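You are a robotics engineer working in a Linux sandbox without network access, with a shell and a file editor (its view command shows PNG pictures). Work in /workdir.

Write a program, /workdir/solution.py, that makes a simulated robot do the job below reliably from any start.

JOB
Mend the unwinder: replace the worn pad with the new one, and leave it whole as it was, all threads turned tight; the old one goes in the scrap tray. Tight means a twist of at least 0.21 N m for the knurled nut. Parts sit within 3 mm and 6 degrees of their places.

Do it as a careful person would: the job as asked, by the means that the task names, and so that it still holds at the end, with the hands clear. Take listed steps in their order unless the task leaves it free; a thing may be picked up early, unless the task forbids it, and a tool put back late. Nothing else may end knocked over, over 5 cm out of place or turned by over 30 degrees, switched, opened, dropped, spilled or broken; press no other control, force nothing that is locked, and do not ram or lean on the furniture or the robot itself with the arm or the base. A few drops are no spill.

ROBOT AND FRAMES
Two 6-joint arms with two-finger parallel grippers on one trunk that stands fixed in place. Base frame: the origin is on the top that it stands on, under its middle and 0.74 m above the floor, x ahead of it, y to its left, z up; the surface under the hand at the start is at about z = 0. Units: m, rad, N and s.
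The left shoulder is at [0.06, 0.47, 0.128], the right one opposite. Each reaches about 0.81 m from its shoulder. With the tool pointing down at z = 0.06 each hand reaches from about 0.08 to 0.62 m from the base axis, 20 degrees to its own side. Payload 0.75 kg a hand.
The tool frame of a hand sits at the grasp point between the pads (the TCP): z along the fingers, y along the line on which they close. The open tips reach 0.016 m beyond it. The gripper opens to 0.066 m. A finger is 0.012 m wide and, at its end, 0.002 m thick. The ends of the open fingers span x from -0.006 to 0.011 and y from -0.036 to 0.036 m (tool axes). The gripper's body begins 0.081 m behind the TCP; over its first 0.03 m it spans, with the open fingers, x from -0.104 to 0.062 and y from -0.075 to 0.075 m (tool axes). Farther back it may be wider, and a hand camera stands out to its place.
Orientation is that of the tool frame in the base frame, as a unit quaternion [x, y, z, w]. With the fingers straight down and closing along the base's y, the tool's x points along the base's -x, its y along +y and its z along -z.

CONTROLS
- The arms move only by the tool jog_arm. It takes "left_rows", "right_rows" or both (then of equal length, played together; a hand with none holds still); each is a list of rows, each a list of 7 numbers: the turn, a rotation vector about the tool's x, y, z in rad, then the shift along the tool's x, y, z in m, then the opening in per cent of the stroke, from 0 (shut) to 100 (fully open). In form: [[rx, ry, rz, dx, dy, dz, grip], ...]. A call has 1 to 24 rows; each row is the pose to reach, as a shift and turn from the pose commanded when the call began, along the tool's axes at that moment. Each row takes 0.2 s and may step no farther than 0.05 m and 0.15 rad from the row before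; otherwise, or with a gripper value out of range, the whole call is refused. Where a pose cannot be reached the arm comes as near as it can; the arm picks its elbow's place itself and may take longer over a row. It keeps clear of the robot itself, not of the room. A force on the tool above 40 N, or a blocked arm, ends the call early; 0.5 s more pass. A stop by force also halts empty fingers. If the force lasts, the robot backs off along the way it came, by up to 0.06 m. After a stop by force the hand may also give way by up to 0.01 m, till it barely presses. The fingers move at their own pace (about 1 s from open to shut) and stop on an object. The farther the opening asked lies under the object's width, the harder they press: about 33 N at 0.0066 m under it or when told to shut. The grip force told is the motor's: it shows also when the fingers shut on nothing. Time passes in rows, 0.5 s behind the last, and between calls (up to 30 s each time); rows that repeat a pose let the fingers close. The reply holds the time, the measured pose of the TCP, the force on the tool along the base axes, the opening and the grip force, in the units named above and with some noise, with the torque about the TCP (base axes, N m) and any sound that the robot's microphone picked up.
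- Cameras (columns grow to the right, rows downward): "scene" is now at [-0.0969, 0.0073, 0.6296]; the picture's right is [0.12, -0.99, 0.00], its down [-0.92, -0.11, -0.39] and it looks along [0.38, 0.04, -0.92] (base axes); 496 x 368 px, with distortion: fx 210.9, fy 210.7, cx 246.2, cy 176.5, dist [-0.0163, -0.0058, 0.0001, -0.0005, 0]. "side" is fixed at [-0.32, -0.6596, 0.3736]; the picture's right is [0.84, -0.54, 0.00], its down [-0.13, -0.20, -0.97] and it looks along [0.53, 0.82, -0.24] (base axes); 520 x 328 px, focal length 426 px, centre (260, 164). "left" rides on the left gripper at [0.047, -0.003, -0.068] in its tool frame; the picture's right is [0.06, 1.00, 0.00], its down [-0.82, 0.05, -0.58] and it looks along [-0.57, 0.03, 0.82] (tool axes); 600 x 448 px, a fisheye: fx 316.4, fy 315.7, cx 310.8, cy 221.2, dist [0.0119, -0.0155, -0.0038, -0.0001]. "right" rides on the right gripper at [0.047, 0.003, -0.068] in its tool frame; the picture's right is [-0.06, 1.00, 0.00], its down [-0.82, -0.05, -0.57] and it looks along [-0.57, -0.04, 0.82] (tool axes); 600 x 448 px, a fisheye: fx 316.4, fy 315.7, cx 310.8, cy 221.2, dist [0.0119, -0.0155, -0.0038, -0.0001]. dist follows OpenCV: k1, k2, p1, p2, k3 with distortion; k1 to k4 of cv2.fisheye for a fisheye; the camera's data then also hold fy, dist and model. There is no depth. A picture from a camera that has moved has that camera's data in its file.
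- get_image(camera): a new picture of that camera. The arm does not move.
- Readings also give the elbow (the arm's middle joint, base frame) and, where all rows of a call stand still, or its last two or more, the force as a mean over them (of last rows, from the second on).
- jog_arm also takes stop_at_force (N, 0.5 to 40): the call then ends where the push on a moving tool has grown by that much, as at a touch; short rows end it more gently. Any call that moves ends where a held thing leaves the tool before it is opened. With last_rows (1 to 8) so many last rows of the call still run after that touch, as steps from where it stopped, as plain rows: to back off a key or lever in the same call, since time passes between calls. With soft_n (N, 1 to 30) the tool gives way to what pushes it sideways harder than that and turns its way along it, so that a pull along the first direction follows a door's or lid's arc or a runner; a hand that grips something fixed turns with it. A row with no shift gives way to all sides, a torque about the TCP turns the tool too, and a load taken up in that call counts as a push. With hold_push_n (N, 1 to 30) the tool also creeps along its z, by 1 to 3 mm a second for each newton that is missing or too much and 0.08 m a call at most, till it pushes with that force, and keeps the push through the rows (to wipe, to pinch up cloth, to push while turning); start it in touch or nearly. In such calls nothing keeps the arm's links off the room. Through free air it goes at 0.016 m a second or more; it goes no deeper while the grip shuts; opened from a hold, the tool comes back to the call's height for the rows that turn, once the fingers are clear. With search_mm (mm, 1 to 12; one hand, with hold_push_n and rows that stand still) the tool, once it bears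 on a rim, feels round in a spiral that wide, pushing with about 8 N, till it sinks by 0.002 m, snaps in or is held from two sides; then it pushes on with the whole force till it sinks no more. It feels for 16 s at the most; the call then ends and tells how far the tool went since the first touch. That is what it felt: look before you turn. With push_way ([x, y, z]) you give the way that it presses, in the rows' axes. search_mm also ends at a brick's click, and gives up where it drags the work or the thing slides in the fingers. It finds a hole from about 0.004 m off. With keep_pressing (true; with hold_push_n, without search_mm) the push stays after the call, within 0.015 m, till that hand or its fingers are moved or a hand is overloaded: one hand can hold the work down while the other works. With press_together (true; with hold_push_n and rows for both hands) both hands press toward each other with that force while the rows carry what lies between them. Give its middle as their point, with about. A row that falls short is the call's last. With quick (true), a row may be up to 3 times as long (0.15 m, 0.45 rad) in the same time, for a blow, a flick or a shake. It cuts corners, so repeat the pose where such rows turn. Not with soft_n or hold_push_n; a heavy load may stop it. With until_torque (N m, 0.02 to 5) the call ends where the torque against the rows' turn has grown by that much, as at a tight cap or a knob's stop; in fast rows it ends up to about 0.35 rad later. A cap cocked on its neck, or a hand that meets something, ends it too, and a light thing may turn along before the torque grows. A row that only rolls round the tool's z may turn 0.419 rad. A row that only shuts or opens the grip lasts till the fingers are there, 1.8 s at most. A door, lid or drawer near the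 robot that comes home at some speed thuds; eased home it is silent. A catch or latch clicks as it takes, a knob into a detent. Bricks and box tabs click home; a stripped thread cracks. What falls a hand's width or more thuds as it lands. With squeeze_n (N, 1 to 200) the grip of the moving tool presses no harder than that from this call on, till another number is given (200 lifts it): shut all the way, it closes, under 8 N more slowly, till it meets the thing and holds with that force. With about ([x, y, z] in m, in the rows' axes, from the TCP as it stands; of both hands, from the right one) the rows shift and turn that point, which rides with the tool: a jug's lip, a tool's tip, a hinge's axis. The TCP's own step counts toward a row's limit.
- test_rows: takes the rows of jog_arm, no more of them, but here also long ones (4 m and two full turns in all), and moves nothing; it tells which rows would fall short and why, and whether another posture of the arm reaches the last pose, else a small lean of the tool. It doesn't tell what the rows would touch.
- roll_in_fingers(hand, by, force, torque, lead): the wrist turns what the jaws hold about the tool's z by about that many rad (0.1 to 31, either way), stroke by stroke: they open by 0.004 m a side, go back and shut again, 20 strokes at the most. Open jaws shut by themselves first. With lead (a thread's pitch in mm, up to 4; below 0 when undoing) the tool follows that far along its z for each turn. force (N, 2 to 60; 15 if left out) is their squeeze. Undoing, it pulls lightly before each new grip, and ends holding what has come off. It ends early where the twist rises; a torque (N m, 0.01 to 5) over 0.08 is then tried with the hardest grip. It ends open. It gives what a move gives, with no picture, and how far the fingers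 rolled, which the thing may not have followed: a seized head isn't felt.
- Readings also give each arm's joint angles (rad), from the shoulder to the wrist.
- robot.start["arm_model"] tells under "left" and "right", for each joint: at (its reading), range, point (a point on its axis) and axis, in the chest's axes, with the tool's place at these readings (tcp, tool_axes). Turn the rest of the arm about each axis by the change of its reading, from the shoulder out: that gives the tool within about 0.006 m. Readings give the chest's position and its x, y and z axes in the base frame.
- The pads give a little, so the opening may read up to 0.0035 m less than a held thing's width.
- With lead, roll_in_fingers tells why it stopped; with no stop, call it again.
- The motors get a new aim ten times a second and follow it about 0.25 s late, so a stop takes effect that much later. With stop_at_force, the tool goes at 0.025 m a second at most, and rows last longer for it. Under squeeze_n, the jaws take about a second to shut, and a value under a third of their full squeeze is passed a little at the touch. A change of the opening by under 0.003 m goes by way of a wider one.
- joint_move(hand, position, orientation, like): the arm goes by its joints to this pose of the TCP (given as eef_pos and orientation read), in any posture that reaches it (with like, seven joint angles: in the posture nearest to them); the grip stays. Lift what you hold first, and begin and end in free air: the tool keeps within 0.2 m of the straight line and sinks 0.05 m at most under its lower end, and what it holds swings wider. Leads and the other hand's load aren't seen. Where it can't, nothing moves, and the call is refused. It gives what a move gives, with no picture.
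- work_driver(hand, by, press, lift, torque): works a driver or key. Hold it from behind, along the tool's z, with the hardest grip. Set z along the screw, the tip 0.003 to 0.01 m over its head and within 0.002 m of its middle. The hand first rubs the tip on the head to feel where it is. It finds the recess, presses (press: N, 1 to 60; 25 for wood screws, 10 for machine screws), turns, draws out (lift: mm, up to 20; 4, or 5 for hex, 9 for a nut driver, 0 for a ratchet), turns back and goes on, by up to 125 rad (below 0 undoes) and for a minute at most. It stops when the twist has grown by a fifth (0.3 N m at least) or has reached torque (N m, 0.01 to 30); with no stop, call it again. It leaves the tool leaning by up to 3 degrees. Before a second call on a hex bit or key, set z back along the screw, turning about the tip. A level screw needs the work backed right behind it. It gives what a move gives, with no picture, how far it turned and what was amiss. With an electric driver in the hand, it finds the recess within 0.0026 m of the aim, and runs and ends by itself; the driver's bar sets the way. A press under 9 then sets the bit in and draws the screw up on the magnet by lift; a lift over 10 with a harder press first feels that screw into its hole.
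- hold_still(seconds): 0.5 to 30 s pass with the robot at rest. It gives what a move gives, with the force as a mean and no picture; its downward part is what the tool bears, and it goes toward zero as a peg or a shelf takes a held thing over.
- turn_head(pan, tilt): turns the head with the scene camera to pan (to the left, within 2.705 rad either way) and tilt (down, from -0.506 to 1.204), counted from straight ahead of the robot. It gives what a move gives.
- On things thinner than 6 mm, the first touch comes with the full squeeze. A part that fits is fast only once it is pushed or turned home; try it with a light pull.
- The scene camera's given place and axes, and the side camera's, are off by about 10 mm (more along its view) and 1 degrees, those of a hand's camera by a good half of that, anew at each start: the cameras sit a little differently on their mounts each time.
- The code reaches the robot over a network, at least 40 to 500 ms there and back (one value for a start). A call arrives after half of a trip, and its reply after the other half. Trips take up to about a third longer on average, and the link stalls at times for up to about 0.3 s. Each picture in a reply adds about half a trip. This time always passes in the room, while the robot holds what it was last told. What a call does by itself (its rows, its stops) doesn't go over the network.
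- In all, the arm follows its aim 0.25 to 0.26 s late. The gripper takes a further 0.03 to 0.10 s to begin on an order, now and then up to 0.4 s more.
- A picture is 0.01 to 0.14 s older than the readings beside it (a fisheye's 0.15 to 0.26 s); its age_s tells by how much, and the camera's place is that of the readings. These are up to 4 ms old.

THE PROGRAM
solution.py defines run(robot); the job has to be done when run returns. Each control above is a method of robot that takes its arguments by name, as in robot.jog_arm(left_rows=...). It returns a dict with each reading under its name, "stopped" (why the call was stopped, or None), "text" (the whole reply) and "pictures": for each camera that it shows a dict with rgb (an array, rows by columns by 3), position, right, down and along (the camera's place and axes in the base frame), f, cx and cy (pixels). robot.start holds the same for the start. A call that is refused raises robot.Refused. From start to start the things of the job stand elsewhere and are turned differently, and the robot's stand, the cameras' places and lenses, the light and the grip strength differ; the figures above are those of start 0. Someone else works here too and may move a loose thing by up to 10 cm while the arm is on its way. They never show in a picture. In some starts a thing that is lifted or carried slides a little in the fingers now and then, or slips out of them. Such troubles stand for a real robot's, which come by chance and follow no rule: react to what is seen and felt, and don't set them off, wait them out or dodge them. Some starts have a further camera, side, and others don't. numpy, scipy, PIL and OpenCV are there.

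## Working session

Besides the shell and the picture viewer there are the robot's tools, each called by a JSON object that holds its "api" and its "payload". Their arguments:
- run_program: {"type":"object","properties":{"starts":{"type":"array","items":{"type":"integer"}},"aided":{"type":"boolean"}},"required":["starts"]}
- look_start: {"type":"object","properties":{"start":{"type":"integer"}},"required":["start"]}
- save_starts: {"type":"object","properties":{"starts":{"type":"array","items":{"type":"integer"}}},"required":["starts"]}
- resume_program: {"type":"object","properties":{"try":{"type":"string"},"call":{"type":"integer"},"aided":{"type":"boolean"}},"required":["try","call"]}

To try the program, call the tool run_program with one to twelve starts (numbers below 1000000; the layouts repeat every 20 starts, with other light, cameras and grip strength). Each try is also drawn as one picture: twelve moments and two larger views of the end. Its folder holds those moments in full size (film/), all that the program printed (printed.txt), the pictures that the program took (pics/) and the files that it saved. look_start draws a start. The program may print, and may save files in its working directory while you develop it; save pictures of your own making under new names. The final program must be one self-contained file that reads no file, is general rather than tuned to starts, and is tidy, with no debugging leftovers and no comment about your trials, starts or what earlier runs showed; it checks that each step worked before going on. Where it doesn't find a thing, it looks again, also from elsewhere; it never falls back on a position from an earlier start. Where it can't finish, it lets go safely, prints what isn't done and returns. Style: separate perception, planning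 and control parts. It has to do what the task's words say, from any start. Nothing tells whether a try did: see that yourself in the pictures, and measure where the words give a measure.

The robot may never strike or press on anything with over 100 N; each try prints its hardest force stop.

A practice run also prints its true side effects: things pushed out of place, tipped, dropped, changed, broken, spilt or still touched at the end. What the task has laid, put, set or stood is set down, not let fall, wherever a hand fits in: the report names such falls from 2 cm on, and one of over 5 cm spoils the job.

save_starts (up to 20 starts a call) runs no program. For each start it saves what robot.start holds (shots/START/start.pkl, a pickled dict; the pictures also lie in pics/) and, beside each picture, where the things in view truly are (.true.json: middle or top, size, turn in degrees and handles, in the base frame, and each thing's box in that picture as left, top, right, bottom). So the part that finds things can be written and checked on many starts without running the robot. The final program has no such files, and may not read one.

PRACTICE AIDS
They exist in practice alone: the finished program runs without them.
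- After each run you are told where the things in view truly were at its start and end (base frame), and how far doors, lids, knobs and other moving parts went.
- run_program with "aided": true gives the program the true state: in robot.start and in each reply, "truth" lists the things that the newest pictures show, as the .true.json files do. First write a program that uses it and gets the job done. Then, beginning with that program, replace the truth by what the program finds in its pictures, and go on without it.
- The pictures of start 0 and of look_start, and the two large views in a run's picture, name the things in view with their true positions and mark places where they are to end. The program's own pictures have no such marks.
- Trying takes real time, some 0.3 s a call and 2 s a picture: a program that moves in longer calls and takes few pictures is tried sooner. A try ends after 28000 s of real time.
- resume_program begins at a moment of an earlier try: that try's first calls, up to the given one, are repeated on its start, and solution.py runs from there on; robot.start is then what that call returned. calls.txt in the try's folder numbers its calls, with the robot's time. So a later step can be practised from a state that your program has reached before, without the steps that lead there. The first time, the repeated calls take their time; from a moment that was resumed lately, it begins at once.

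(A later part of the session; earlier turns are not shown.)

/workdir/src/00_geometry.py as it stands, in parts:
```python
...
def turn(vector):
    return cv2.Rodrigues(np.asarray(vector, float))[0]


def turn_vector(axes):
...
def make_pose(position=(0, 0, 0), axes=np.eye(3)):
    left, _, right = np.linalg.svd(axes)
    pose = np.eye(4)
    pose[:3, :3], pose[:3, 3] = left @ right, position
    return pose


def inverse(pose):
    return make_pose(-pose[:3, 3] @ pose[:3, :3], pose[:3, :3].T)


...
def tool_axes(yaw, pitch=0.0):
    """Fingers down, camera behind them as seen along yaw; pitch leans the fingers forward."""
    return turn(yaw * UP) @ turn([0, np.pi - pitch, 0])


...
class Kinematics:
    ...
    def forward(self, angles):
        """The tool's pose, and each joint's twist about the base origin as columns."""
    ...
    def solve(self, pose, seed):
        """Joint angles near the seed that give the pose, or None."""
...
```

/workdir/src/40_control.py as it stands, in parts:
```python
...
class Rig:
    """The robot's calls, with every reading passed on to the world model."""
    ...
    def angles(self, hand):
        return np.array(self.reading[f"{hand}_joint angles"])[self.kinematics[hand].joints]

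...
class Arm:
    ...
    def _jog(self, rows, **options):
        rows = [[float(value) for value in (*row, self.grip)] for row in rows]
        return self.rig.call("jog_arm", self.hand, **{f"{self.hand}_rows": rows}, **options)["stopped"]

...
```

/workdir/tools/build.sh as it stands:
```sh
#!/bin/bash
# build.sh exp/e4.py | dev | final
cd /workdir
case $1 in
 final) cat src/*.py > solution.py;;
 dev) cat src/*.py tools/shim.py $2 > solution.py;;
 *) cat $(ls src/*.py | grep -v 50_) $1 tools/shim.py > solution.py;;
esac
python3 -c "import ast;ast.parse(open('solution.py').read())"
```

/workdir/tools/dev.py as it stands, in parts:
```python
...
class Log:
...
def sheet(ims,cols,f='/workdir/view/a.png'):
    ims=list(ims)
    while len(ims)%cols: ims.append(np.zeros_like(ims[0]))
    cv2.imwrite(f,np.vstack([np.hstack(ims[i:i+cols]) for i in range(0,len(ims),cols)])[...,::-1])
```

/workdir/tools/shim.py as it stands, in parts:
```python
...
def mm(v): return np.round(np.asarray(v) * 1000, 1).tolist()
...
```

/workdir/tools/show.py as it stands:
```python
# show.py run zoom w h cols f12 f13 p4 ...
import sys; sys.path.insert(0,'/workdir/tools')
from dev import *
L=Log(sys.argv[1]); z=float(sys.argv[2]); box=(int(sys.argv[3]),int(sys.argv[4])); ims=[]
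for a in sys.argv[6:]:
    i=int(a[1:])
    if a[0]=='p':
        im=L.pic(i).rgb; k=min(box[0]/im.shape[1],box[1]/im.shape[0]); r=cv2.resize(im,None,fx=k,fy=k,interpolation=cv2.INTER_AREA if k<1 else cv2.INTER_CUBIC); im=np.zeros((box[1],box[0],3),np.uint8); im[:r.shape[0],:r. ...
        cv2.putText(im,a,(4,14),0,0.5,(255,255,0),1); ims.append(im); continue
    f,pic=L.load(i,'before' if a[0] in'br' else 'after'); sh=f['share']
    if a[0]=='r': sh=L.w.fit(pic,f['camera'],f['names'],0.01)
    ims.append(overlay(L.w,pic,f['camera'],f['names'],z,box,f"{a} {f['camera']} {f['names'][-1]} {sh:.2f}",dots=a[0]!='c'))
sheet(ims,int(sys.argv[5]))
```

```bash
cd /workdir && cat > tools/lag.py <<'E'
# lag.py run hand first last : commanded (chained) minus measured joints
import sys; sys.path.insert(0,'/workdir/tools')
from dev import *
from scipy.spatial.transform import Rotation as Ro
def chain(run,h):
    L=Log(run); K=L.rig.kinematics[h]; st=L.L['start']
    def P(r): return make_pose(r[h+'_eef_pos'],Ro.from_quat(r[h+'_orientation']).as_matrix())
    q=np.array(st[h+'_joint angles'])[K.joints]; C=K.forward(q)[0]; qc=q.copy(); out=[]
    K.limits=K.limits*2+np.array([-3,3])
    for i,(c,m,a,r) in enumerate(L.L['calls']):
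        rows=a.get(h+'_rows')
        if rows is None: continue
        path=[]; 
        for row in rows:
            C1=C@make_pose(row[3:6],turn(row[:3])); qc=K.solve(C1,qc); path.append(qc)
        C=C1; q1=np.array(r[h+'_joint angles'])[K.joints]
        out.append(dict(t=r['t'],q0=q,q1=q1,path=np.array(path),stopped=r['stopped'],grip=rows[-1][6],F=r[h+'_wrist_force'],M=r[h+'_moment'],open=r[h+'_opening']))
        if r['stopped']: qc=q1.copy(); C=K.forward(q1)[0]
        q=q1
    return out,K
if __name__=='__main__':
    out,K=chain(sys.argv[1],sys.argv[2]); f=lambda v:' '.join(f'{x*1000:6.1f}' for x in v); prev=None
    for o in out:
        if float(sys.argv[3])<=o['t']<=float(sys.argv[4]):
            print(f"{o['t']:6.1f} n{len(o['path']):2d} moved {f(np.clip(o['q1']-o['q0'],-.099,.099)[:5])} | peak-meas {f((o['path'][-2]-o['q1'])[:5])} | end-meas {f((o['path'][-1]-o['q1'])[:5])}", 'STOP' if o['stopped'] else '')
E
python3 tools/lag.py 007_start4 left 20 50; echo;  python3 tools/lag.py 007_start4 left 183 216
```

```text
  20.1 n 8 moved   -6.0   99.0  -99.0    0.0   99.0 | peak-meas    5.3    7.0    3.0    6.8   -7.6 | end-meas    5.3   -4.0   12.1    1.8   -9.6 
  22.2 n 6 moved   49.0   99.0  -99.0  -99.0  -63.0 | peak-meas    3.6   -0.7   15.4   -3.8  -21.0 | end-meas   -2.9  -11.9   25.1    1.4  -19.4 
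  23.8 n 3 moved    0.0    0.0   -2.0    0.0    0.0 | peak-meas   -2.9  -11.9   27.1    1.4  -19.4 | end-meas   -2.9  -11.9   27.1    1.4  -19.4 
  25.1 n 4 moved   -7.0   -5.0  -72.0    7.0   52.0 | peak-meas   -9.9  -26.0   15.7    3.5  -14.2 | end-meas   -3.3  -13.8   22.2   -1.9  -14.9 
  27.2 n 7 moved   -1.0   -9.0   99.0  -10.0  -99.0 | peak-meas   -2.4  -23.2   15.6   -1.0   -6.9 | end-meas   -2.4  -11.9    5.8    4.1   -4.5 
  29.0 n 5 moved    0.0   -2.0   17.0    8.0   -4.0 | peak-meas   -2.3    4.2    3.6    5.7    0.2 | end-meas   -3.4   -7.2   -4.6    0.8   -0.2 
  30.3 n 4 moved    0.0    0.0   25.0   -3.0    4.0 | peak-meas   -3.4    8.4   -6.5   -4.5    2.4 | end-meas   -3.4   -2.7  -15.3    0.5    0.3 
  31.7 n 4 moved    0.0    4.0  -28.0    2.0   -2.0 | peak-meas   -3.4    4.4   -7.4   -1.5    2.6 | end-meas   -3.4   -6.8    2.2   -1.5    2.3 
  33.9 n 8 moved    0.0   10.0   84.0   -4.0  -73.0 | peak-meas   -3.5   -2.6   20.1   -4.4   -2.5 | end-meas   -3.5  -13.5   10.9    0.7   -0.4 
  35.5 n 4 moved    0.0    0.0    5.0    5.0    0.0 | peak-meas   -3.4  -31.3   21.8    4.9   -7.4 | end-meas   -3.5  -20.4   13.1   -0.1   -5.6 
  36.8 n 4 moved    0.0   -7.0   10.0   -1.0   -5.0 | peak-meas   -3.4  -24.3   14.1   -4.9   -2.4 | end-meas   -3.5  -13.5    5.4    0.1   -0.6 
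  38.2 n 4 moved    0.0    0.0   -7.0    0.0    0.0 | peak-meas   -3.5  -13.4   -4.3    0.1   -0.6 | end-meas   -3.5  -13.5    4.7   -0.1   -0.6 
  41.4 n 3 moved   -2.0   -2.0    6.0    3.0   -2.0 | peak-meas   -1.5  -11.5   -1.3   -3.1    1.4 | end-meas   -1.5  -11.5   -1.3   -3.1    1.4 
  43.6 n 8 moved    0.0    0.0   -2.0   -5.0    0.0 | peak-meas   -1.4  -11.8    1.2    1.6   -0.3 | end-meas   -1.4  -11.8    1.2    1.6   -0.3 
  44.9 n 4 moved    0.0    0.0   -9.0    5.0    3.0 | peak-meas    6.1   -1.6    2.8    2.0   -2.2 | end-meas   -0.4  -12.6   11.9   -3.0   -4.1 
  46.3 n 4 moved    0.0    0.0   12.0   -7.0    2.0 | peak-meas    6.1   -1.6   15.5   -3.6  -10.0 | end-meas   -0.4  -12.6    6.5    1.4   -7.9 
  47.6 n 4 moved    3.0    0.0   -1.0    5.0   -7.0 | peak-meas    3.1   -1.6   -6.9    5.7   -6.7 | end-meas   -3.4  -12.6    2.3    0.8   -4.8 
  49.0 n 3 moved   -1.0    0.0    0.0    2.0    2.0 | peak-meas   -2.4  -12.6    2.3   -1.2   -6.8 | end-meas   -2.4  -12.6    2.3   -1.2   -6.8 

 183.6 n 5 moved    0.0    1.0  -44.0    0.0   39.0 | peak-meas   -1.5   -5.5    3.7    0.4   -3.0 | end-meas   -1.5   -6.6   12.9    0.4   -5.1 
 187.2 n13 moved   63.0  -99.0   99.0    9.0  -99.0 | peak-meas    6.3   20.0   -6.3    3.9   -1.1 | end-meas   -0.2    8.9  -15.3   -1.1    0.9 
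 189.4 n 7 moved    7.0   35.0   -2.0  -12.0  -32.0 | peak-meas    3.7   24.0   -2.6    5.1  -11.7 | end-meas    3.7   24.0   -2.6    5.1  -11.7 
 190.9 n 3 moved  -25.0    0.0    0.0  -11.0    0.0 | peak-meas   28.7   24.0   -2.6   16.1  -11.7 | end-meas   28.7   24.0   -2.6   16.1  -11.7 
 193.1 n 8 moved    5.0  -99.0  -54.0   -2.0   99.0 | peak-meas   23.9   -2.4  -14.8    7.1    6.7 | end-meas   -5.1    8.6   -5.7    1.6    4.7 
 195.2 n 7 moved   -5.0  -99.0  -99.0    7.0   99.0 | peak-meas   -0.5   -2.2  -16.3    0.1    9.2 | end-meas   -0.5    8.7   -7.3   -4.8    7.2 
 196.6 n 3 moved    0.0    0.0    0.0   -3.0    0.0 | peak-meas   -0.5    8.7   -7.3   -1.8    7.2 | end-meas   -0.5    8.7   -7.3   -1.8    7.2 
 198.9 n 9 moved  -43.0   99.0  -99.0    0.0   99.0 | peak-meas   -7.9    2.0   -2.6    6.0   -2.3 | end-meas   -1.4   -9.0    6.5    1.0   -4.4 
 200.9 n 7 moved    0.0   -7.0   99.0    5.0  -99.0 | peak-meas   -1.8  -24.5   18.2    1.0   -6.8 | end-meas   -1.9  -13.4    8.8   -4.0   -4.6 
 202.8 n 4 moved    1.0   -7.0   14.0   -3.0  -21.0 | peak-meas    5.2  -21.9   10.8   -1.1    0.6 | end-meas   -1.2  -10.6    1.2   -1.0    2.9 
 204.1 n 4 moved    0.0    0.0    9.0    3.0   19.0 | peak-meas   -1.2  -21.7   17.4    4.7   -6.5 | end-meas   -1.9  -10.8    8.7   -0.3   -8.7 
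 205.5 n 4 moved   -1.0   -2.0   12.0    0.0  -24.0 | peak-meas   -0.9  -19.7   12.7   -0.3    1.9 | end-meas   -0.9   -8.7    3.7   -0.3    3.9 
 207.0 n 5 moved    0.0    0.0   61.0    2.0  -54.0 | peak-meas    6.2  -13.3   11.1    3.5   -2.3 | end-meas   -0.3   -2.4    2.4   -1.6   -0.4 
 208.6 n 4 moved    0.0    0.0  -12.0   -4.0   -2.0 | peak-meas   -0.3  -13.0    4.0   -2.8   -4.9 | end-meas   -1.9   -2.0   13.0    2.2   -2.9 
 210.0 n 4 moved    0.0    0.0   25.0    7.0   -4.0 | peak-meas   -1.9  -13.1    7.7    2.6   -3.4 | end-meas   -1.9   -2.1   -1.1   -2.4   -1.6 
 211.5 n 5 moved    0.0    0.0  -16.0   -8.0    0.0 | peak-meas   -1.8  -13.1   -8.4   -3.9    2.0 | end-meas   -1.9   -2.0    0.5    1.1    0.0 
 213.2 n 3 moved    0.0    0.0    0.0    3.0    2.0 | peak-meas   -1.9   -2.0    0.5   -1.9   -2.0 | end-meas   -1.9   -2.0    0.5   -1.9   -2.0 
```

```bash
cd /workdir && cat > tools/stiff.py <<'E'
import sys; sys.path.insert(0,'/workdir/tools')
from lag import *
out,K=chain('007_start4','left')
E=[];T=[];X=[];W=[];Q=[]
for o in out:
    P,tw=K.forward(o['q1']); J=np.vstack([tw[:3],tw[3:]+np.cross(tw[:3].T,P[:3,3]).T])
    e=o['path'][-1]-o['q1']; w=np.r_[o['M'],o['F']]
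    if o['stopped'] or o['t']>217: break
    E.append(e); T.append(-J.T@w); X.append(J@e); W.append(-w); Q.append(o['q1'])
E,T,X,W,Q=map(np.array,(E,T,X,W,Q))
A=np.c_[E,np.ones(len(E))]
Kq=np.linalg.lstsq(A,T,rcond=None)[0].T; print(np.round(Kq,2)); print('res',np.round((T-A@Kq.T).std(0),3),'sd',np.round(T.std(0),3))
A=np.c_[X,np.ones(len(E))]
Kx=np.linalg.lstsq(A,W,rcond=None)[0].T; print(np.round(Kx,1)); print('res',np.round((W-A@Kx.T).std(0),3),'sd',np.round(W.std(0),3))
for o,t in list(zip(out,T))[4:24]: print(o['t'],np.round(t,2),mm(np.clip(o['q1']-o['q0'],-.1,.1)),mm(o['path'][-1]-o['q1']))
E
python3 tools/stiff.py
```

```text
[[  57.13   -8.21  -13.08   34.05   -8.27   -5.2    -0.03]
 [  64.59  181.48  204.28 -118.95   60.41  -32.2     0.66]
 [ 110.8   118.39  298.09 -198.77  239.48  -36.52    0.72]
 [  22.38    0.11    4.56   16.41    4.26    8.46    0.02]
 [  70.7     7.2   150.69 -112.35  175.29  -14.63    0.29]
 [  -1.06   -0.06   -0.31    9.23    0.63   12.81   -0.  ]]
res [0.273 1.251 1.854 0.13  1.06  0.044] sd [0.376 2.549 2.645 0.171 1.395 0.083]
[[   -1.4    -2.3    -1.6     6.4   -12.5     1.5    -0. ]
 [   -8.1     3.7     6.1    24.2   -10.7     5.1    -0. ]
 [   -2.9     2.8    13.4   -19.2   -15.4    -0.4    -0. ]
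 [ -368.    257.9    23.9  1331.1 -1018.7  -290.8    -0.8]
 [  595.9  -446.5   -80.8 -1278.2  1994.5   395.4     1.1]
 [ -148.7   266.4    29.9  1156.2  -599.6   885.8    -2.4]]
res [0.098 0.099 0.046 3.049 4.984 2.785] sd [0.103 0.139 0.088 3.894 6.443 5.636]
22.2 [-0.06 -1.49 -3.16 -0.1  -2.24 -0.01] [49.0, 100.0, -100.0, -100.0, -63.0, 57.0] [-2.9, -11.9, 25.1, 1.4, -19.4, -2.8]
23.8 [ 0.02 -0.46 -0.97 -0.08 -0.78  0.04] [0.0, 0.0, -2.0, 0.0, 0.0, 0.0] [-2.9, -11.9, 27.1, 1.4, -19.4, -2.8]
25.1 [ 0.16 -1.11 -1.35 -0.07 -0.69 -0.01] [-7.0, -5.0, -72.0, 7.0, 52.0, -12.0] [-3.3, -13.8, 22.2, -1.9, -14.9, 2.9]
27.2 [-0.39 -0.62  0.17 -0.18  0.51 -0.02] [-1.0, -9.0, 100.0, -10.0, -100.0, 9.0] [-2.4, -11.9, 5.8, 4.1, -4.5, -0.6]
29.0 [-0.75 -0.55  0.66 -0.33  0.86 -0.07] [0.0, -2.0, 17.0, 8.0, -4.0, -4.0] [-3.4, -7.2, -4.6, 0.8, -0.2, 0.4]
30.3 [-0.31 -0.89 -1.04 -0.1  -0.56  0.1 ] [0.0, 0.0, 25.0, -3.0, 4.0, 0.0] [-3.4, -2.7, -15.3, 0.5, 0.3, 1.4]
31.7 [-0.24  1.15  2.85  0.12  2.06 -0.04] [0.0, 4.0, -28.0, 2.0, -2.0, 4.0] [-3.4, -6.8, 2.2, -1.5, 2.3, -2.6]
33.9 [-0.13  0.73  1.46  0.11  0.87  0.08] [0.0, 10.0, 84.0, -4.0, -73.0, -9.0] [-3.5, -13.5, 10.9, 0.7, -0.4, 4.1]
35.5 [-0.22 -0.46  1.16  0.03  1.21  0.06] [0.0, 0.0, 5.0, 5.0, 0.0, 7.0] [-3.5, -20.4, 13.1, -0.1, -5.6, 3.9]
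36.8 [-0.61  0.26  2.34 -0.02  1.9   0.09] [0.0, -7.0, 10.0, -1.0, -5.0, 0.0] [-3.5, -13.5, 5.4, 0.1, -0.6, 3.9]
38.2 [-0.5   0.48  3.42 -0.04  2.78  0.09] [0.0, 0.0, -7.0, 0.0, 0.0, 0.0] [-3.5, -13.5, 4.7, -0.1, -0.6, 3.9]
41.4 [-0.86  0.07  3.14 -0.17  2.74 -0.07] [-2.0, -2.0, 6.0, 3.0, -2.0, 2.0] [-1.5, -11.5, -1.3, -3.1, 1.4, 1.9]
43.6 [-0.2  -0.19  1.42 -0.13  1.31 -0.11] [0.0, 0.0, -2.0, -5.0, 0.0, -100.0] [-1.4, -11.8, 1.2, 1.6, -0.3, -8.0]
44.9 [ 0.26  0.49  1.47  0.06  1.11 -0.06] [0.0, 0.0, -9.0, 5.0, 3.0, 6.0] [-0.4, -12.6, 11.9, -3.0, -4.1, 0.8]
46.3 [-0.5  -0.54  0.41 -0.21  0.72  0.1 ] [0.0, 0.0, 12.0, -7.0, 2.0, -7.0] [-0.4, -12.6, 6.5, 1.4, -7.9, 4.6]
47.6 [-0.01 -1.86 -1.86 -0.07 -0.59 -0.06] [3.0, 0.0, -1.0, 5.0, -7.0, 14.0] [-3.4, -12.6, 2.3, 0.8, -4.8, -5.7]
49.0 [-0.29  0.26 -0.76 -0.01 -0.78 -0.08] [-1.0, 0.0, 0.0, 2.0, 2.0, -2.0] [-2.4, -12.6, 2.3, -1.2, -6.8, -3.7]
52.6 [-0.48  0.75  1.63  0.2   1.03  0.11] [-2.0, -1.0, -2.0, -2.0, 2.0, 100.0] [-0.5, -11.7, 4.3, 1.5, -8.8, 12.2]
54.3 [ 0.42 -9.97 -7.05 -0.01 -0.85  0.12] [0.0, 1.0, 0.0, 0.0, 0.0, 2.0] [-0.6, -28.1, -25.3, 1.6, 22.4, 10.2]
55.9 [ 0.29 -1.7   1.4   0.17  2.08 -0.1 ] [0.0, -5.0, 7.0, 0.0, -7.0, -12.0] [-0.5, -20.9, 10.5, 1.5, -1.7, -2.9]
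```

```bash
cd /workdir && cat exp/e3.py | head -60; ls runs/005_start4 | head; cat > /tmp/a.py <<'E'
import sys; sys.path.insert(0,'/workdir/tools')
from lag import *
L=Log('007_start4'); h='left'; K=L.rig.kinematics[h]; D=[]
for c,m,a,r in L.L['calls']:
    P=make_pose(r[h+'_eef_pos'],Ro.from_quat(r[h+'_orientation']).as_matrix()); F=K.forward(np.array(r[h+'_joint angles'])[K.joints])[0]
    D.append(np.r_[P[:3,3]-F[:3,3],turn_vector(P[:3,:3]@F[:3,:3].T)])
D=np.array(D)*1000; print(D.mean(0).round(2),D.std(0).round(2))
print([l for l in L.L['calls'][12][3]['text'].split('\n')])
E
python3 /tmp/a.py
```

```text
def run(robot):
    import builtins; global print; print=lambda *a,**k:None
    a = R0(robot); h='left'; out=[('start',None,{k:v for k,v in robot.start.items() if k!='pictures'})]
    def jog(rows,tag):
        rep=robot.jog_arm(left_rows=[[float(x) for x in r] for r in rows]); a.last={**a.last,**rep}; out.append((tag,rows[-1],rep))
    def big(p,R):
        p0,R0_=a.pose(h); d=R0_.T@(np.array(p)-p0); w=Rot.from_matrix(R0_.T@R).as_rotvec(); n=int(max(2,np.ceil(np.linalg.norm(d)/.04),np.ceil(np.linalg.norm(w)/.13)))
        jog([[*(w*k/n),*(d*k/n),100] for k in range(1,n+1)],'big')
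    big([.2,.2,.3],down(-1.1)); big([.24,.08,.19],down(-1.1))
    for k in range(3): out.append(('hold',None,robot.hold_still(seconds=0.5)))
    for ax in (3,4,5):
        for sg,n in ((1,7),(-1,14),(1,7)):
            for k in range(n):
                r=[0]*6+[100]; r[ax]=sg*0.0012; jog([r],f'step{ax}')
    rng=np.random.default_rng(0)
    for k in range(25):
        big([rng.uniform(.05,.25),rng.uniform(.12,.3),rng.uniform(.08,.2)],down(rng.uniform(-1.6,-.6),rng.uniform(0,.4)))
        jog([[0]*6+[100]],'zero')
    pickle.dump(out,open('log.pkl','wb'))
calls.txt
film
film.png
log.pkl
pics
printed.txt
solution.py
[ 0.25 -0.14 -0.09 -0.23 -0.21 -0.42] [0.27 0.24 0.36 1.23 1.08 1.13]
['t: 29.0', 'left_eef_pos: [0.3447, 0.0455, 0.1616]', 'left_orientation: [0.465, 0.884, 0.041, 0.027]', 'left_wrist_force: [1.4, -5.0, -0.5]', 'left_moment: [0.09, 0.1, 0.08]', 'left_opening: 0.0512', 'left_grip_force: 0.0', 'left_joint angles: [1.018, 0.56, 0.0, 0.977, -0.098, 1.6, 0.047]', 'left_elbow: [0.168, 0.2893, 0.3506]', 'right_eef_pos: [0.2751, -0.0758, 0.1681]', 'right_orientation: [-0.485, 0.816, 0.158, 0.273]', 'right_wrist_force: [1.7, 1.2, -0.3]', 'right_moment: [-0.15, 0.07, 0.07]', 'right_opening: 0.0657', 'right_grip_force: 0.0', 'right_joint angles: [1.075, -0.04, 0.0, 1.958, -0.016, 0.583, 0.012]', 'right_elbow: [0.0844, -0.4281, 0.4292]', "left joints allow a turn about the tool's z of: [2.967, -2.967]", 'chest position: [-0.0001, 0.0, 0.1281]', 'chest axes: [[1.0, 0.0, 0.0], [0.0, 1.0, 0.0], [0.0, 0.0, 1.0]]', 'head pan, tilt: [-0.38, 1.007]']
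```

```bash
cd /workdir && cat > exp/e6.py <<'E'

def run(robot):
    rig=Rig(robot); w=rig.world; h='left'; A=rig.arms[h]; K=A.kinematics; rng=np.random.default_rng(1)
    C=[None]
    q=w.angles[h].copy(); qc=q.copy()
    def go(*aims):
        nonlocal qc
        o=inverse(K.forward(qc)[0]); st=[o@K.forward(a)[0] for a in aims]
        A._jog([[*turn_vector(s[:3,:3]),*s[:3,3]] for s in st]); qc=aims[-1].copy()
    for p,y in (([.34,.05,.19],-.98),([.16,.15,.16],-1.25)):
        g=K.solve(make_pose(p,tool_axes(y)),qc); go(*[qc+(g-qc)*k/16 for k in range(1,17)])
        for j in (1,2,4):
            for sg,n in ((1,6),(-1,12),(1,6)):
                for k in range(n): go(qc+np.eye(6)[j]*sg*0.006)
        for k in range(50):
            go(g+rng.normal(size=6)*[.012,.02,.025,.012,.02,.012])
E
tools/build.sh exp/e6.py
```

```text
(no output)
```

{"api": "run_program", "payload": {"starts": [4,9], "aided": true}}

```text
start 4: the program crashed; ended at 170 s after 216 calls; force stops 0; side effects: none; picture: runs/008_start4/film.png
truly, at the start (base frame, m): new pad middle [0.464, 0.012, 0.005], turned -64.0 degrees; spool platter middle [0.34, 0.05, 0.055], turned -90.0 degrees; sticker roll middle [0.34, 0.05, 0.06], turned -90.0 degrees; top flange middle [0.34, 0.05, 0.089], turned -90.0 degrees; spacer sleeve middle [0.34, 0.05, 0.108], turned -90.0 degrees; knurled nut middle [0.34, 0.05, 0.125], turned -90.0 degrees; pad tray top [0.39, -0.22, 0.004], turned -90.0 degrees; scrap tray middle [0.39, -0.22, 0.013], turned -90.0 degrees; unwinder leaflet middle [0.636, 0.125, 0.133], turned -94.0 degrees
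truly, at the end (base frame, m): new pad middle [0.464, 0.012, 0.005], turned -64.0 degrees; spool platter middle [0.34, 0.05, 0.055], turned -90.0 degrees; sticker roll middle [0.34, 0.05, 0.06], turned -90.0 degrees; top flange middle [0.34, 0.05, 0.089], turned -90.0 degrees; spacer sleeve middle [0.34, 0.05, 0.108], turned -90.0 degrees; knurled nut middle [0.34, 0.05, 0.125], turned -90.0 degrees; pad tray top [0.39, -0.22, 0.004], turned -90.0 degrees; scrap tray middle [0.39, -0.22, 0.013], turned -90.0 degrees
Traceback (most recent call last):
  File "solution.py", line 582, in call
    reply = getattr(self.robot, control)(**arguments)
Refused: row 1 steps farther than a row can; nothing moved

The above exception was the direct cause of the following exception:

Traceback (most recent call last):
  File "solution.py", line 760, in run
    try: _run0(robot)
         ~~~~~^^^^^^^
  File "solution.py", line 710, in run
    go(g+rng.normal(size=6)*[.012,.02,.025,.012,.02,.012])
    ~~^^^^^^^^^^^^^^^^^^^^^^^^^^^^^^^^^^^^^^^^^^^^^^^^^^^^
  File "solution.py", line 703, in go
    A._jog([[*turn_vector(s[:3,:3]),*s[:3,3]] for s in st]); qc=aims[-1].copy()
    ~~~~~~^^^^^^^^^^^^^^^^^^^^^^^^^^^^^^^^^^^^^^^^^^^^^^^^^
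  File "solution.py", line 678, in _jog
    return self.rig.call("jog_arm", self.hand, **{f"{self.hand}_rows": rows}, **options)["stopped"]
           ~~~~~~~~~~~~~^^^^^^^^^^^^^^^^^^^^^^^^^^^^^^^^^^^^^^^^^^^^^^^^^^^^^^^^^^^^^^^^
  File "solution.py", line 729, in _call
    rep = _call0(self, control, moving, **a); _truth(rep)
  File "solution.py", line 584, in call
    raise Failure(f"the robot refused {control}: {refusal}") from refusal
<run_path>.Failure: the robot refused jog_arm: row 1 steps farther than a row can; nothing moved

start 9: the program crashed; ended at 214 s after 216 calls; force stops 0; side effects: none; picture: runs/008_start9/film.png
truly, at the start (base frame, m): new pad middle [0.14, 0.209, 0.005], turned 131.0 degrees; spool platter middle [0.24, 0.05, 0.055], turned -90.0 degrees; sticker roll middle [0.24, 0.05, 0.06], turned -90.0 degrees; top flange middle [0.24, 0.05, 0.089], turned -90.0 degrees; spacer sleeve middle [0.24, 0.05, 0.108], turned -90.0 degrees; knurled nut middle [0.24, 0.05, 0.125], turned -90.0 degrees; pad tray top [0.29, -0.22, 0.004], turned -90.0 degrees; unwinder leaflet middle [0.5, 0.05, 0.133], turned -83.0 degrees; scrap tray middle [0.29, -0.22, 0.013], turned -90.0 degrees
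truly, at the end (base frame, m): new pad middle [0.14, 0.209, 0.005], turned 131.0 degrees; spool platter middle [0.24, 0.05, 0.055], turned -90.0 degrees; sticker roll middle [0.24, 0.05, 0.06], turned -90.0 degrees; top flange middle [0.24, 0.05, 0.089], turned -90.0 degrees; spacer sleeve middle [0.24, 0.05, 0.108], turned -90.0 degrees; knurled nut middle [0.24, 0.05, 0.125], turned -90.0 degrees; pad tray top [0.29, -0.22, 0.004], turned -90.0 degrees; unwinder leaflet middle [0.5, 0.05, 0.133], turned -83.0 degrees; scrap tray middle [0.29, -0.22, 0.013], turned -90.0 degrees
Traceback (most recent call last):
  File "solution.py", line 582, in call
    reply = getattr(self.robot, control)(**arguments)
Refused: row 1 steps farther than a row can; nothing moved

The above exception was the direct cause of the following exception:

Traceback (most recent call last):
  File "solution.py", line 760, in run
    try: _run0(robot)
         ~~~~~^^^^^^^
  File "solution.py", line 710, in run
    go(g+rng.normal(size=6)*[.012,.02,.025,.012,.02,.012])
    ~~^^^^^^^^^^^^^^^^^^^^^^^^^^^^^^^^^^^^^^^^^^^^^^^^^^^^
  File "solution.py", line 703, in go
    A._jog([[*turn_vector(s[:3,:3]),*s[:3,3]] for s in st]); qc=aims[-1].copy()
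    ~~~~~~^^^^^^^^^^^^^^^^^^^^^^^^^^^^^^^^^^^^^^^^^^^^^^^^^
  File "solution.py", line 678, in _jog
    return self.rig.call("jog_arm", self.hand, **{f"{self.hand}_rows": rows}, **options)["stopped"]
           ~~~~~~~~~~~~~^^^^^^^^^^^^^^^^^^^^^^^^^^^^^^^^^^^^^^^^^^^^^^^^^^^^^^^^^^^^^^^^
  File "solution.py", line 729, in _call
    rep = _call0(self, control, moving, **a); _truth(rep)
  File "solution.py", line 584, in call
    raise Failure(f"the robot refused {control}: {refusal}") from refusal
<run_path>.Failure: the robot refused jog_arm: row 1 steps farther than a row can; nothing moved
```

```bash
cd /workdir && cat > /tmp/a.py <<'E'
import sys; sys.path.insert(0,'/workdir/tools')
from lag import *
def chart(series,w=1280,h=230,lab=''):
    im=np.full((h,w,3),255,np.uint8); lo=min(s.min() for s in series); hi=max(s.max() for s in series); n=len(series[0])
    for v in np.arange(np.ceil(lo/10)*10,hi,10): y=int(h-8-(v-lo)/(hi-lo)*(h-16)); cv2.line(im,(0,y),(w,y),(225,225,225),1)
    for s,c in zip(series,[(255,0,0),(0,0,255),(0,150,0)]):
        p=np.c_[np.arange(n)*(w-20)/n+10,h-8-(s-lo)/(hi-lo)*(h-16)].astype(np.int32); cv2.polylines(im,[p],False,c,1,cv2.LINE_AA)
        for u in p: cv2.circle(im,tuple(int(x) for x in u),2,c,-1)
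    cv2.putText(im,lab,(4,14),0,0.5,(0,0,0),1); return im
out,K=chain('008_start4','left'); C=np.array([o['path'][-1] for o in out]); Q=np.array([o['q1'] for o in out])
ims=[chart([1000*(C[:123,j]-C[0,j]),1000*(Q[:123,j]-C[0,j])],lab=f'j{j+1}') for j in (1,2,4)]
ims+=[chart([1000*(C[123:,j]-C[123,j]),1000*(Q[123:,j]-C[123,j])],lab=f'j{j+1}',h=180) for j in (1,2,4)]
sheet(ims,1)
E
python3 /tmp/a.py
```

```text
(no output)
```

View /workdir/view/a.png

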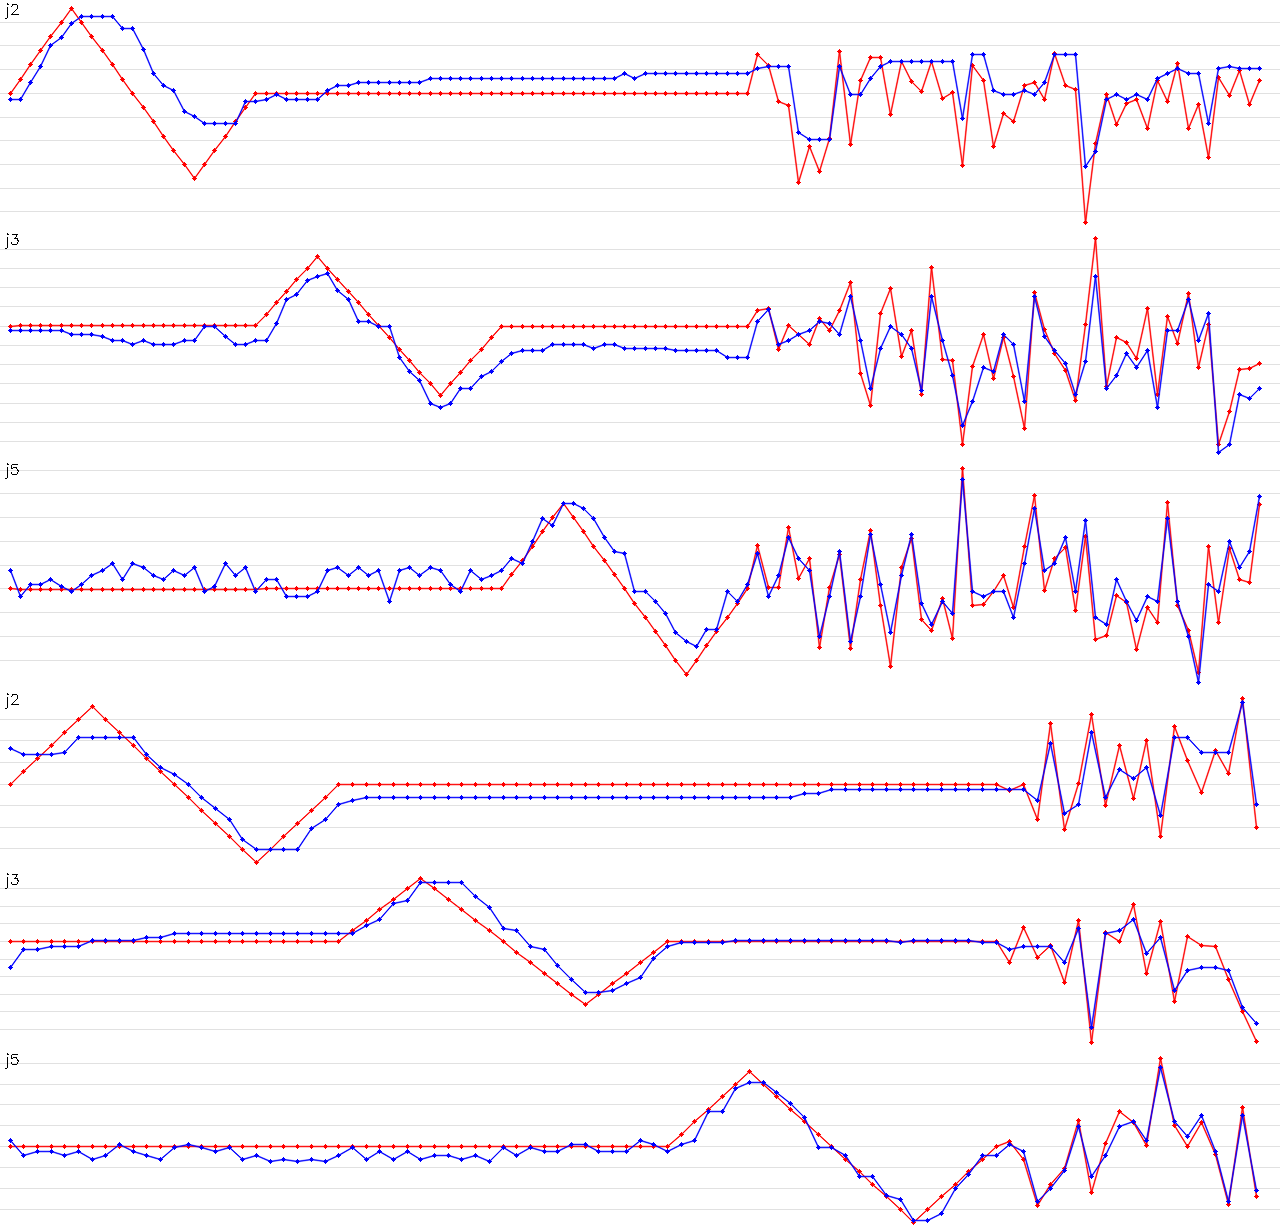

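```bash
cd /workdir && sed -n '/===== flange/,$p' runs/007_start4/trace.txt | grep -E "^    f|====" | cut -c1-150
```

```text
===== flange
    f49 p41 left unwinder++++ share 0.66 moved 9.7 1.4
    f50 p42 left unwinder++++ share 0.43 moved 0.0 0.0
    f51 p43 left unwinder++++ share 0.50 moved 0.0 0.0
    f52 p44 right unwinder++++ share 0.81 moved 0.1 0.0
    f53 p45 left unwinder+++ share 0.57 moved 1.2 0.2
    f54 p45 left flange share 0.54 moved 2.2 0.8 mid [339.7, 51.6, 90.8] tilt [0.6, 0.8] true ([340.0, 51.0, 90.0], 0)
    f55 p46 left unwinder+++ share 0.00 moved 0.0 0.0
    f56 p46 left flange share 0.48 moved 0.0 0.0 mid [339.9, 51.6, 152.6] tilt [0.5, 0.9] true ([341.0, 51.0, 152.0], 0)
    f57 p47 right unwinder+++ share 0.74 moved 0.1 0.0
    f58 p47 right flange share 0.91 moved 1.6 1.0 mid [340.6, 51.2, 151.3] tilt [-0.1, 0.4] true ([341.0, 51.0, 152.0], 0)
    f59 p48 left unwinder+++ share 0.00 moved 0.0 0.0
    f60 p48 left flange share 0.44 moved 0.0 0.0 mid [327.9, 298.7, 20.0] tilt [-0.1, 0.6] true ([332.0, 298.0, 21.0], 0)
    f61 p49 left flange share 0.63 moved 1.8 0.2 mid [330.1, 299.9, 9.5] tilt [-0.0, -0.0] true ([333.0, 299.0, 10.0], 0)
===== roll
    f62 p50 left unwinder+++ share 0.84 moved 1.3 0.6
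    f63 p51 left unwinder+++ share 0.82 moved 0.5 0.1
    f64 p52 left unwinder+++ share 0.79 moved 1.4 0.2
    f65 p53 right unwinder+++ share 0.79 moved 0.1 0.0
    f66 p54 left unwinder++ share 0.84 moved 0.3 0.1
    f67 p54 left roll share 0.76 moved 0.3 0.0 mid [339.7, 49.9, 60.2] tilt [-0.0, 0.0] true ([340.0, 50.0, 60.0], 0)
    f68 p55 left unwinder++ share 0.86 moved 1.3 0.2
    f69 p55 left roll share 0.70 moved 0.0 0.0 mid [339.1, 51.0, 147.9] tilt [0.6, -1.1] true ([339.0, 52.0, 148.0], 1)
    f70 p56 right unwinder++ share 0.80 moved 0.1 0.0
    f71 p56 right roll share 0.93 moved 0.4 0.0 mid [339.0, 51.0, 147.6] tilt [0.6, -1.1] true ([339.0, 52.0, 148.0], 1)
    f72 p57 left unwinder++ share 0.79 moved 3.3 0.2
    f73 p57 left roll share 0.12 moved 0.0 0.0 mid [138.8, 251.2, 33.8] tilt [0.0, -0.6] true ([139.0, 252.0, 35.0], 21)
    f74 p58 left roll share 0.75 moved 3.1 0.2 mid [141.7, 249.6, 20.0] tilt [-0.0, 0.0] true ([142.0, 250.0, 20.0], 0)
===== platter
    f75 p59 left unwinder++ share 0.83 moved 4.2 0.5
    f76 p60 left unwinder++ share 0.75 moved 1.6 0.3
    f77 p61 left unwinder++ share 0.74 moved 1.0 0.2
    f78 p62 right unwinder++ share 0.80 moved 0.0 0.0
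    f79 p63 left unwinder+ share 0.73 moved 0.6 0.1
    f80 p63 left platter share 0.69 moved 0.5 0.3 mid [340.2, 50.0, 55.0] tilt [-0.3, -0.0] true ([340.0, 51.0, 55.0], 0)
    f81 p64 left unwinder+ share 0.00 moved 0.0 0.0
    f82 p64 left platter share 0.68 moved 0.0 0.0 mid [339.3, 51.4, 159.1] tilt [-0.1, -0.4] true ([339.0, 52.0, 159.0], 0)
    f83 p65 right unwinder+ share 0.81 moved 0.1 0.0
    f84 p65 right platter share 0.76 moved 0.3 0.1 mid [339.2, 51.6, 159.0] tilt [-0.0, -0.4] true ([339.0, 52.0, 160.0], 0)
    f85 p66 left unwinder+ share 0.70 moved 4.3 0.6
    f86 p66 left platter share 0.67 moved 0.0 0.0 mid [333.0, 184.6, 28.9] tilt [-0.2, 1.1] true ([332.0, 189.0, 29.0], 1)
    f87 p67 left platter share 0.90 moved 1.7 0.3 mid [328.8, 189.8, 19.0] tilt [-0.0, 0.0] true ([328.0, 193.0, 19.0], 0)
===== worn pad
    f88 p68 left unwinder+ share 0.77 moved 3.3 0.2
    f89 p69 left unwinder+ share 0.72 moved 0.9 0.1
    f90 p70 left unwinder+ share 0.74 moved 1.3 0.3
    f91 p71 right unwinder+ share 0.81 moved 1.4 0.2
    f92 p72 left unwinder share 0.74 moved 1.0 0.2
    f93 p72 left worn pad share 0.65 moved 1.5 0.4 mid [339.6, 49.1, 31.0] tilt [0.2, 0.2] true ([340.0, 50.0, 31.0], 0)
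    f94 p73 left unwinder share 0.98 moved 1.2 0.1
    f95 p73 left worn pad share 0.60 moved 0.1 0.0 mid [340.0, 52.1, 142.4] tilt [0.2, -0.2] true ([341.0, 53.0, 143.0], 0)
    f96 p74 right unwinder share 0.90 moved 0.0 0.0
    f97 p74 right worn pad share 0.78 moved 0.9 0.2 mid [340.0, 52.2, 143.1] tilt [0.4, -0.3] true ([341.0, 53.0, 143.0], 0)
    f98 p75 left unwinder share 1.00 moved 2.6 0.3
    f99 p75 left worn pad share 0.10 moved 0.0 0.0 mid [138.8, 149.1, 17.0] tilt [-0.5, -0.0] true ([138.0, 154.0, 16.0], 3)
    f100 p76 left worn pad share 0.93 moved 5.1 0.3 mid [142.7, 151.6, 5.0] tilt [-0.0, -0.0] true ([143.0, 155.0, 5.0], 0)
    f101 p77 left unwinder share 0.91 moved 6.0 0.5
    f102 p78 right unwinder share 0.82 moved 8.1 0.9
    f103 p79 left unwinder share 0.93 moved 0.8 0.1
    f104 p80 right unwinder share 0.81 moved 0.6 0.3
```

```bash
cd /workdir && python3 tools/show.py 007_start4 1 420 314 3 p27 p36 p45 p47 p49 p54 p56 p57 p63 p65 p73 p75
```

```text
(no output)
```

View /workdir/view/a.png

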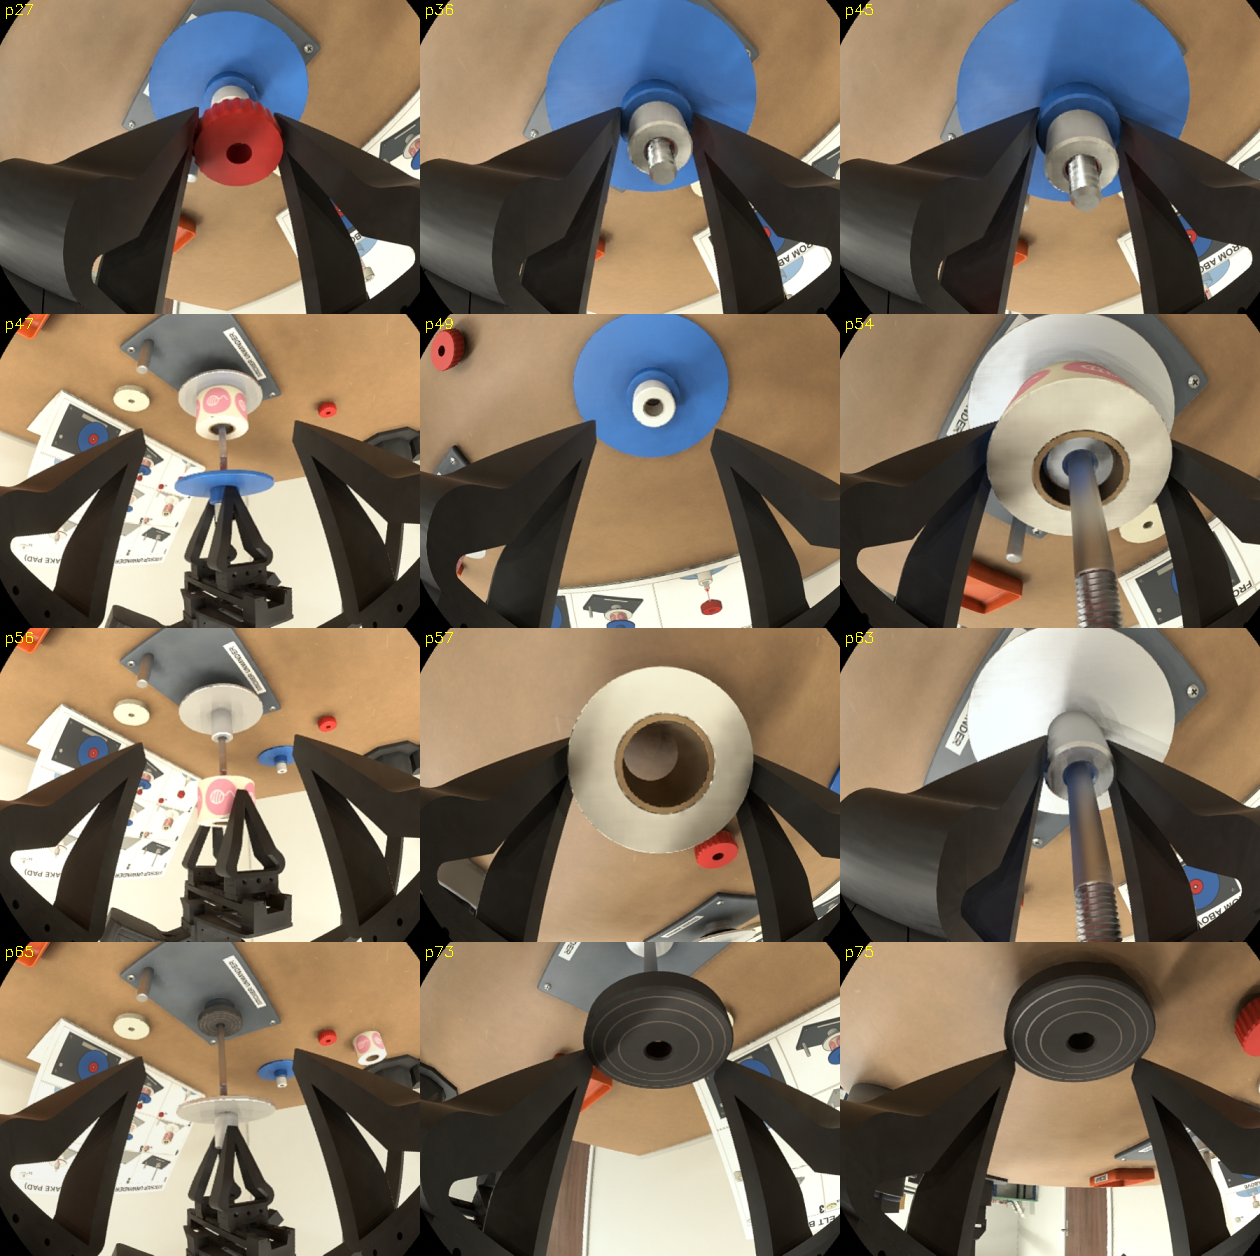

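```bash
cd /workdir && python3 tools/show.py 007_start4 3 420 500 3 f41 f67 f80 f61 f87 f100 && cp view/a.png view/b.png && python3 tools/show.py 007_start4 3 320 900 4 f102 f101 f97 f84
```

```text
(no output)
```

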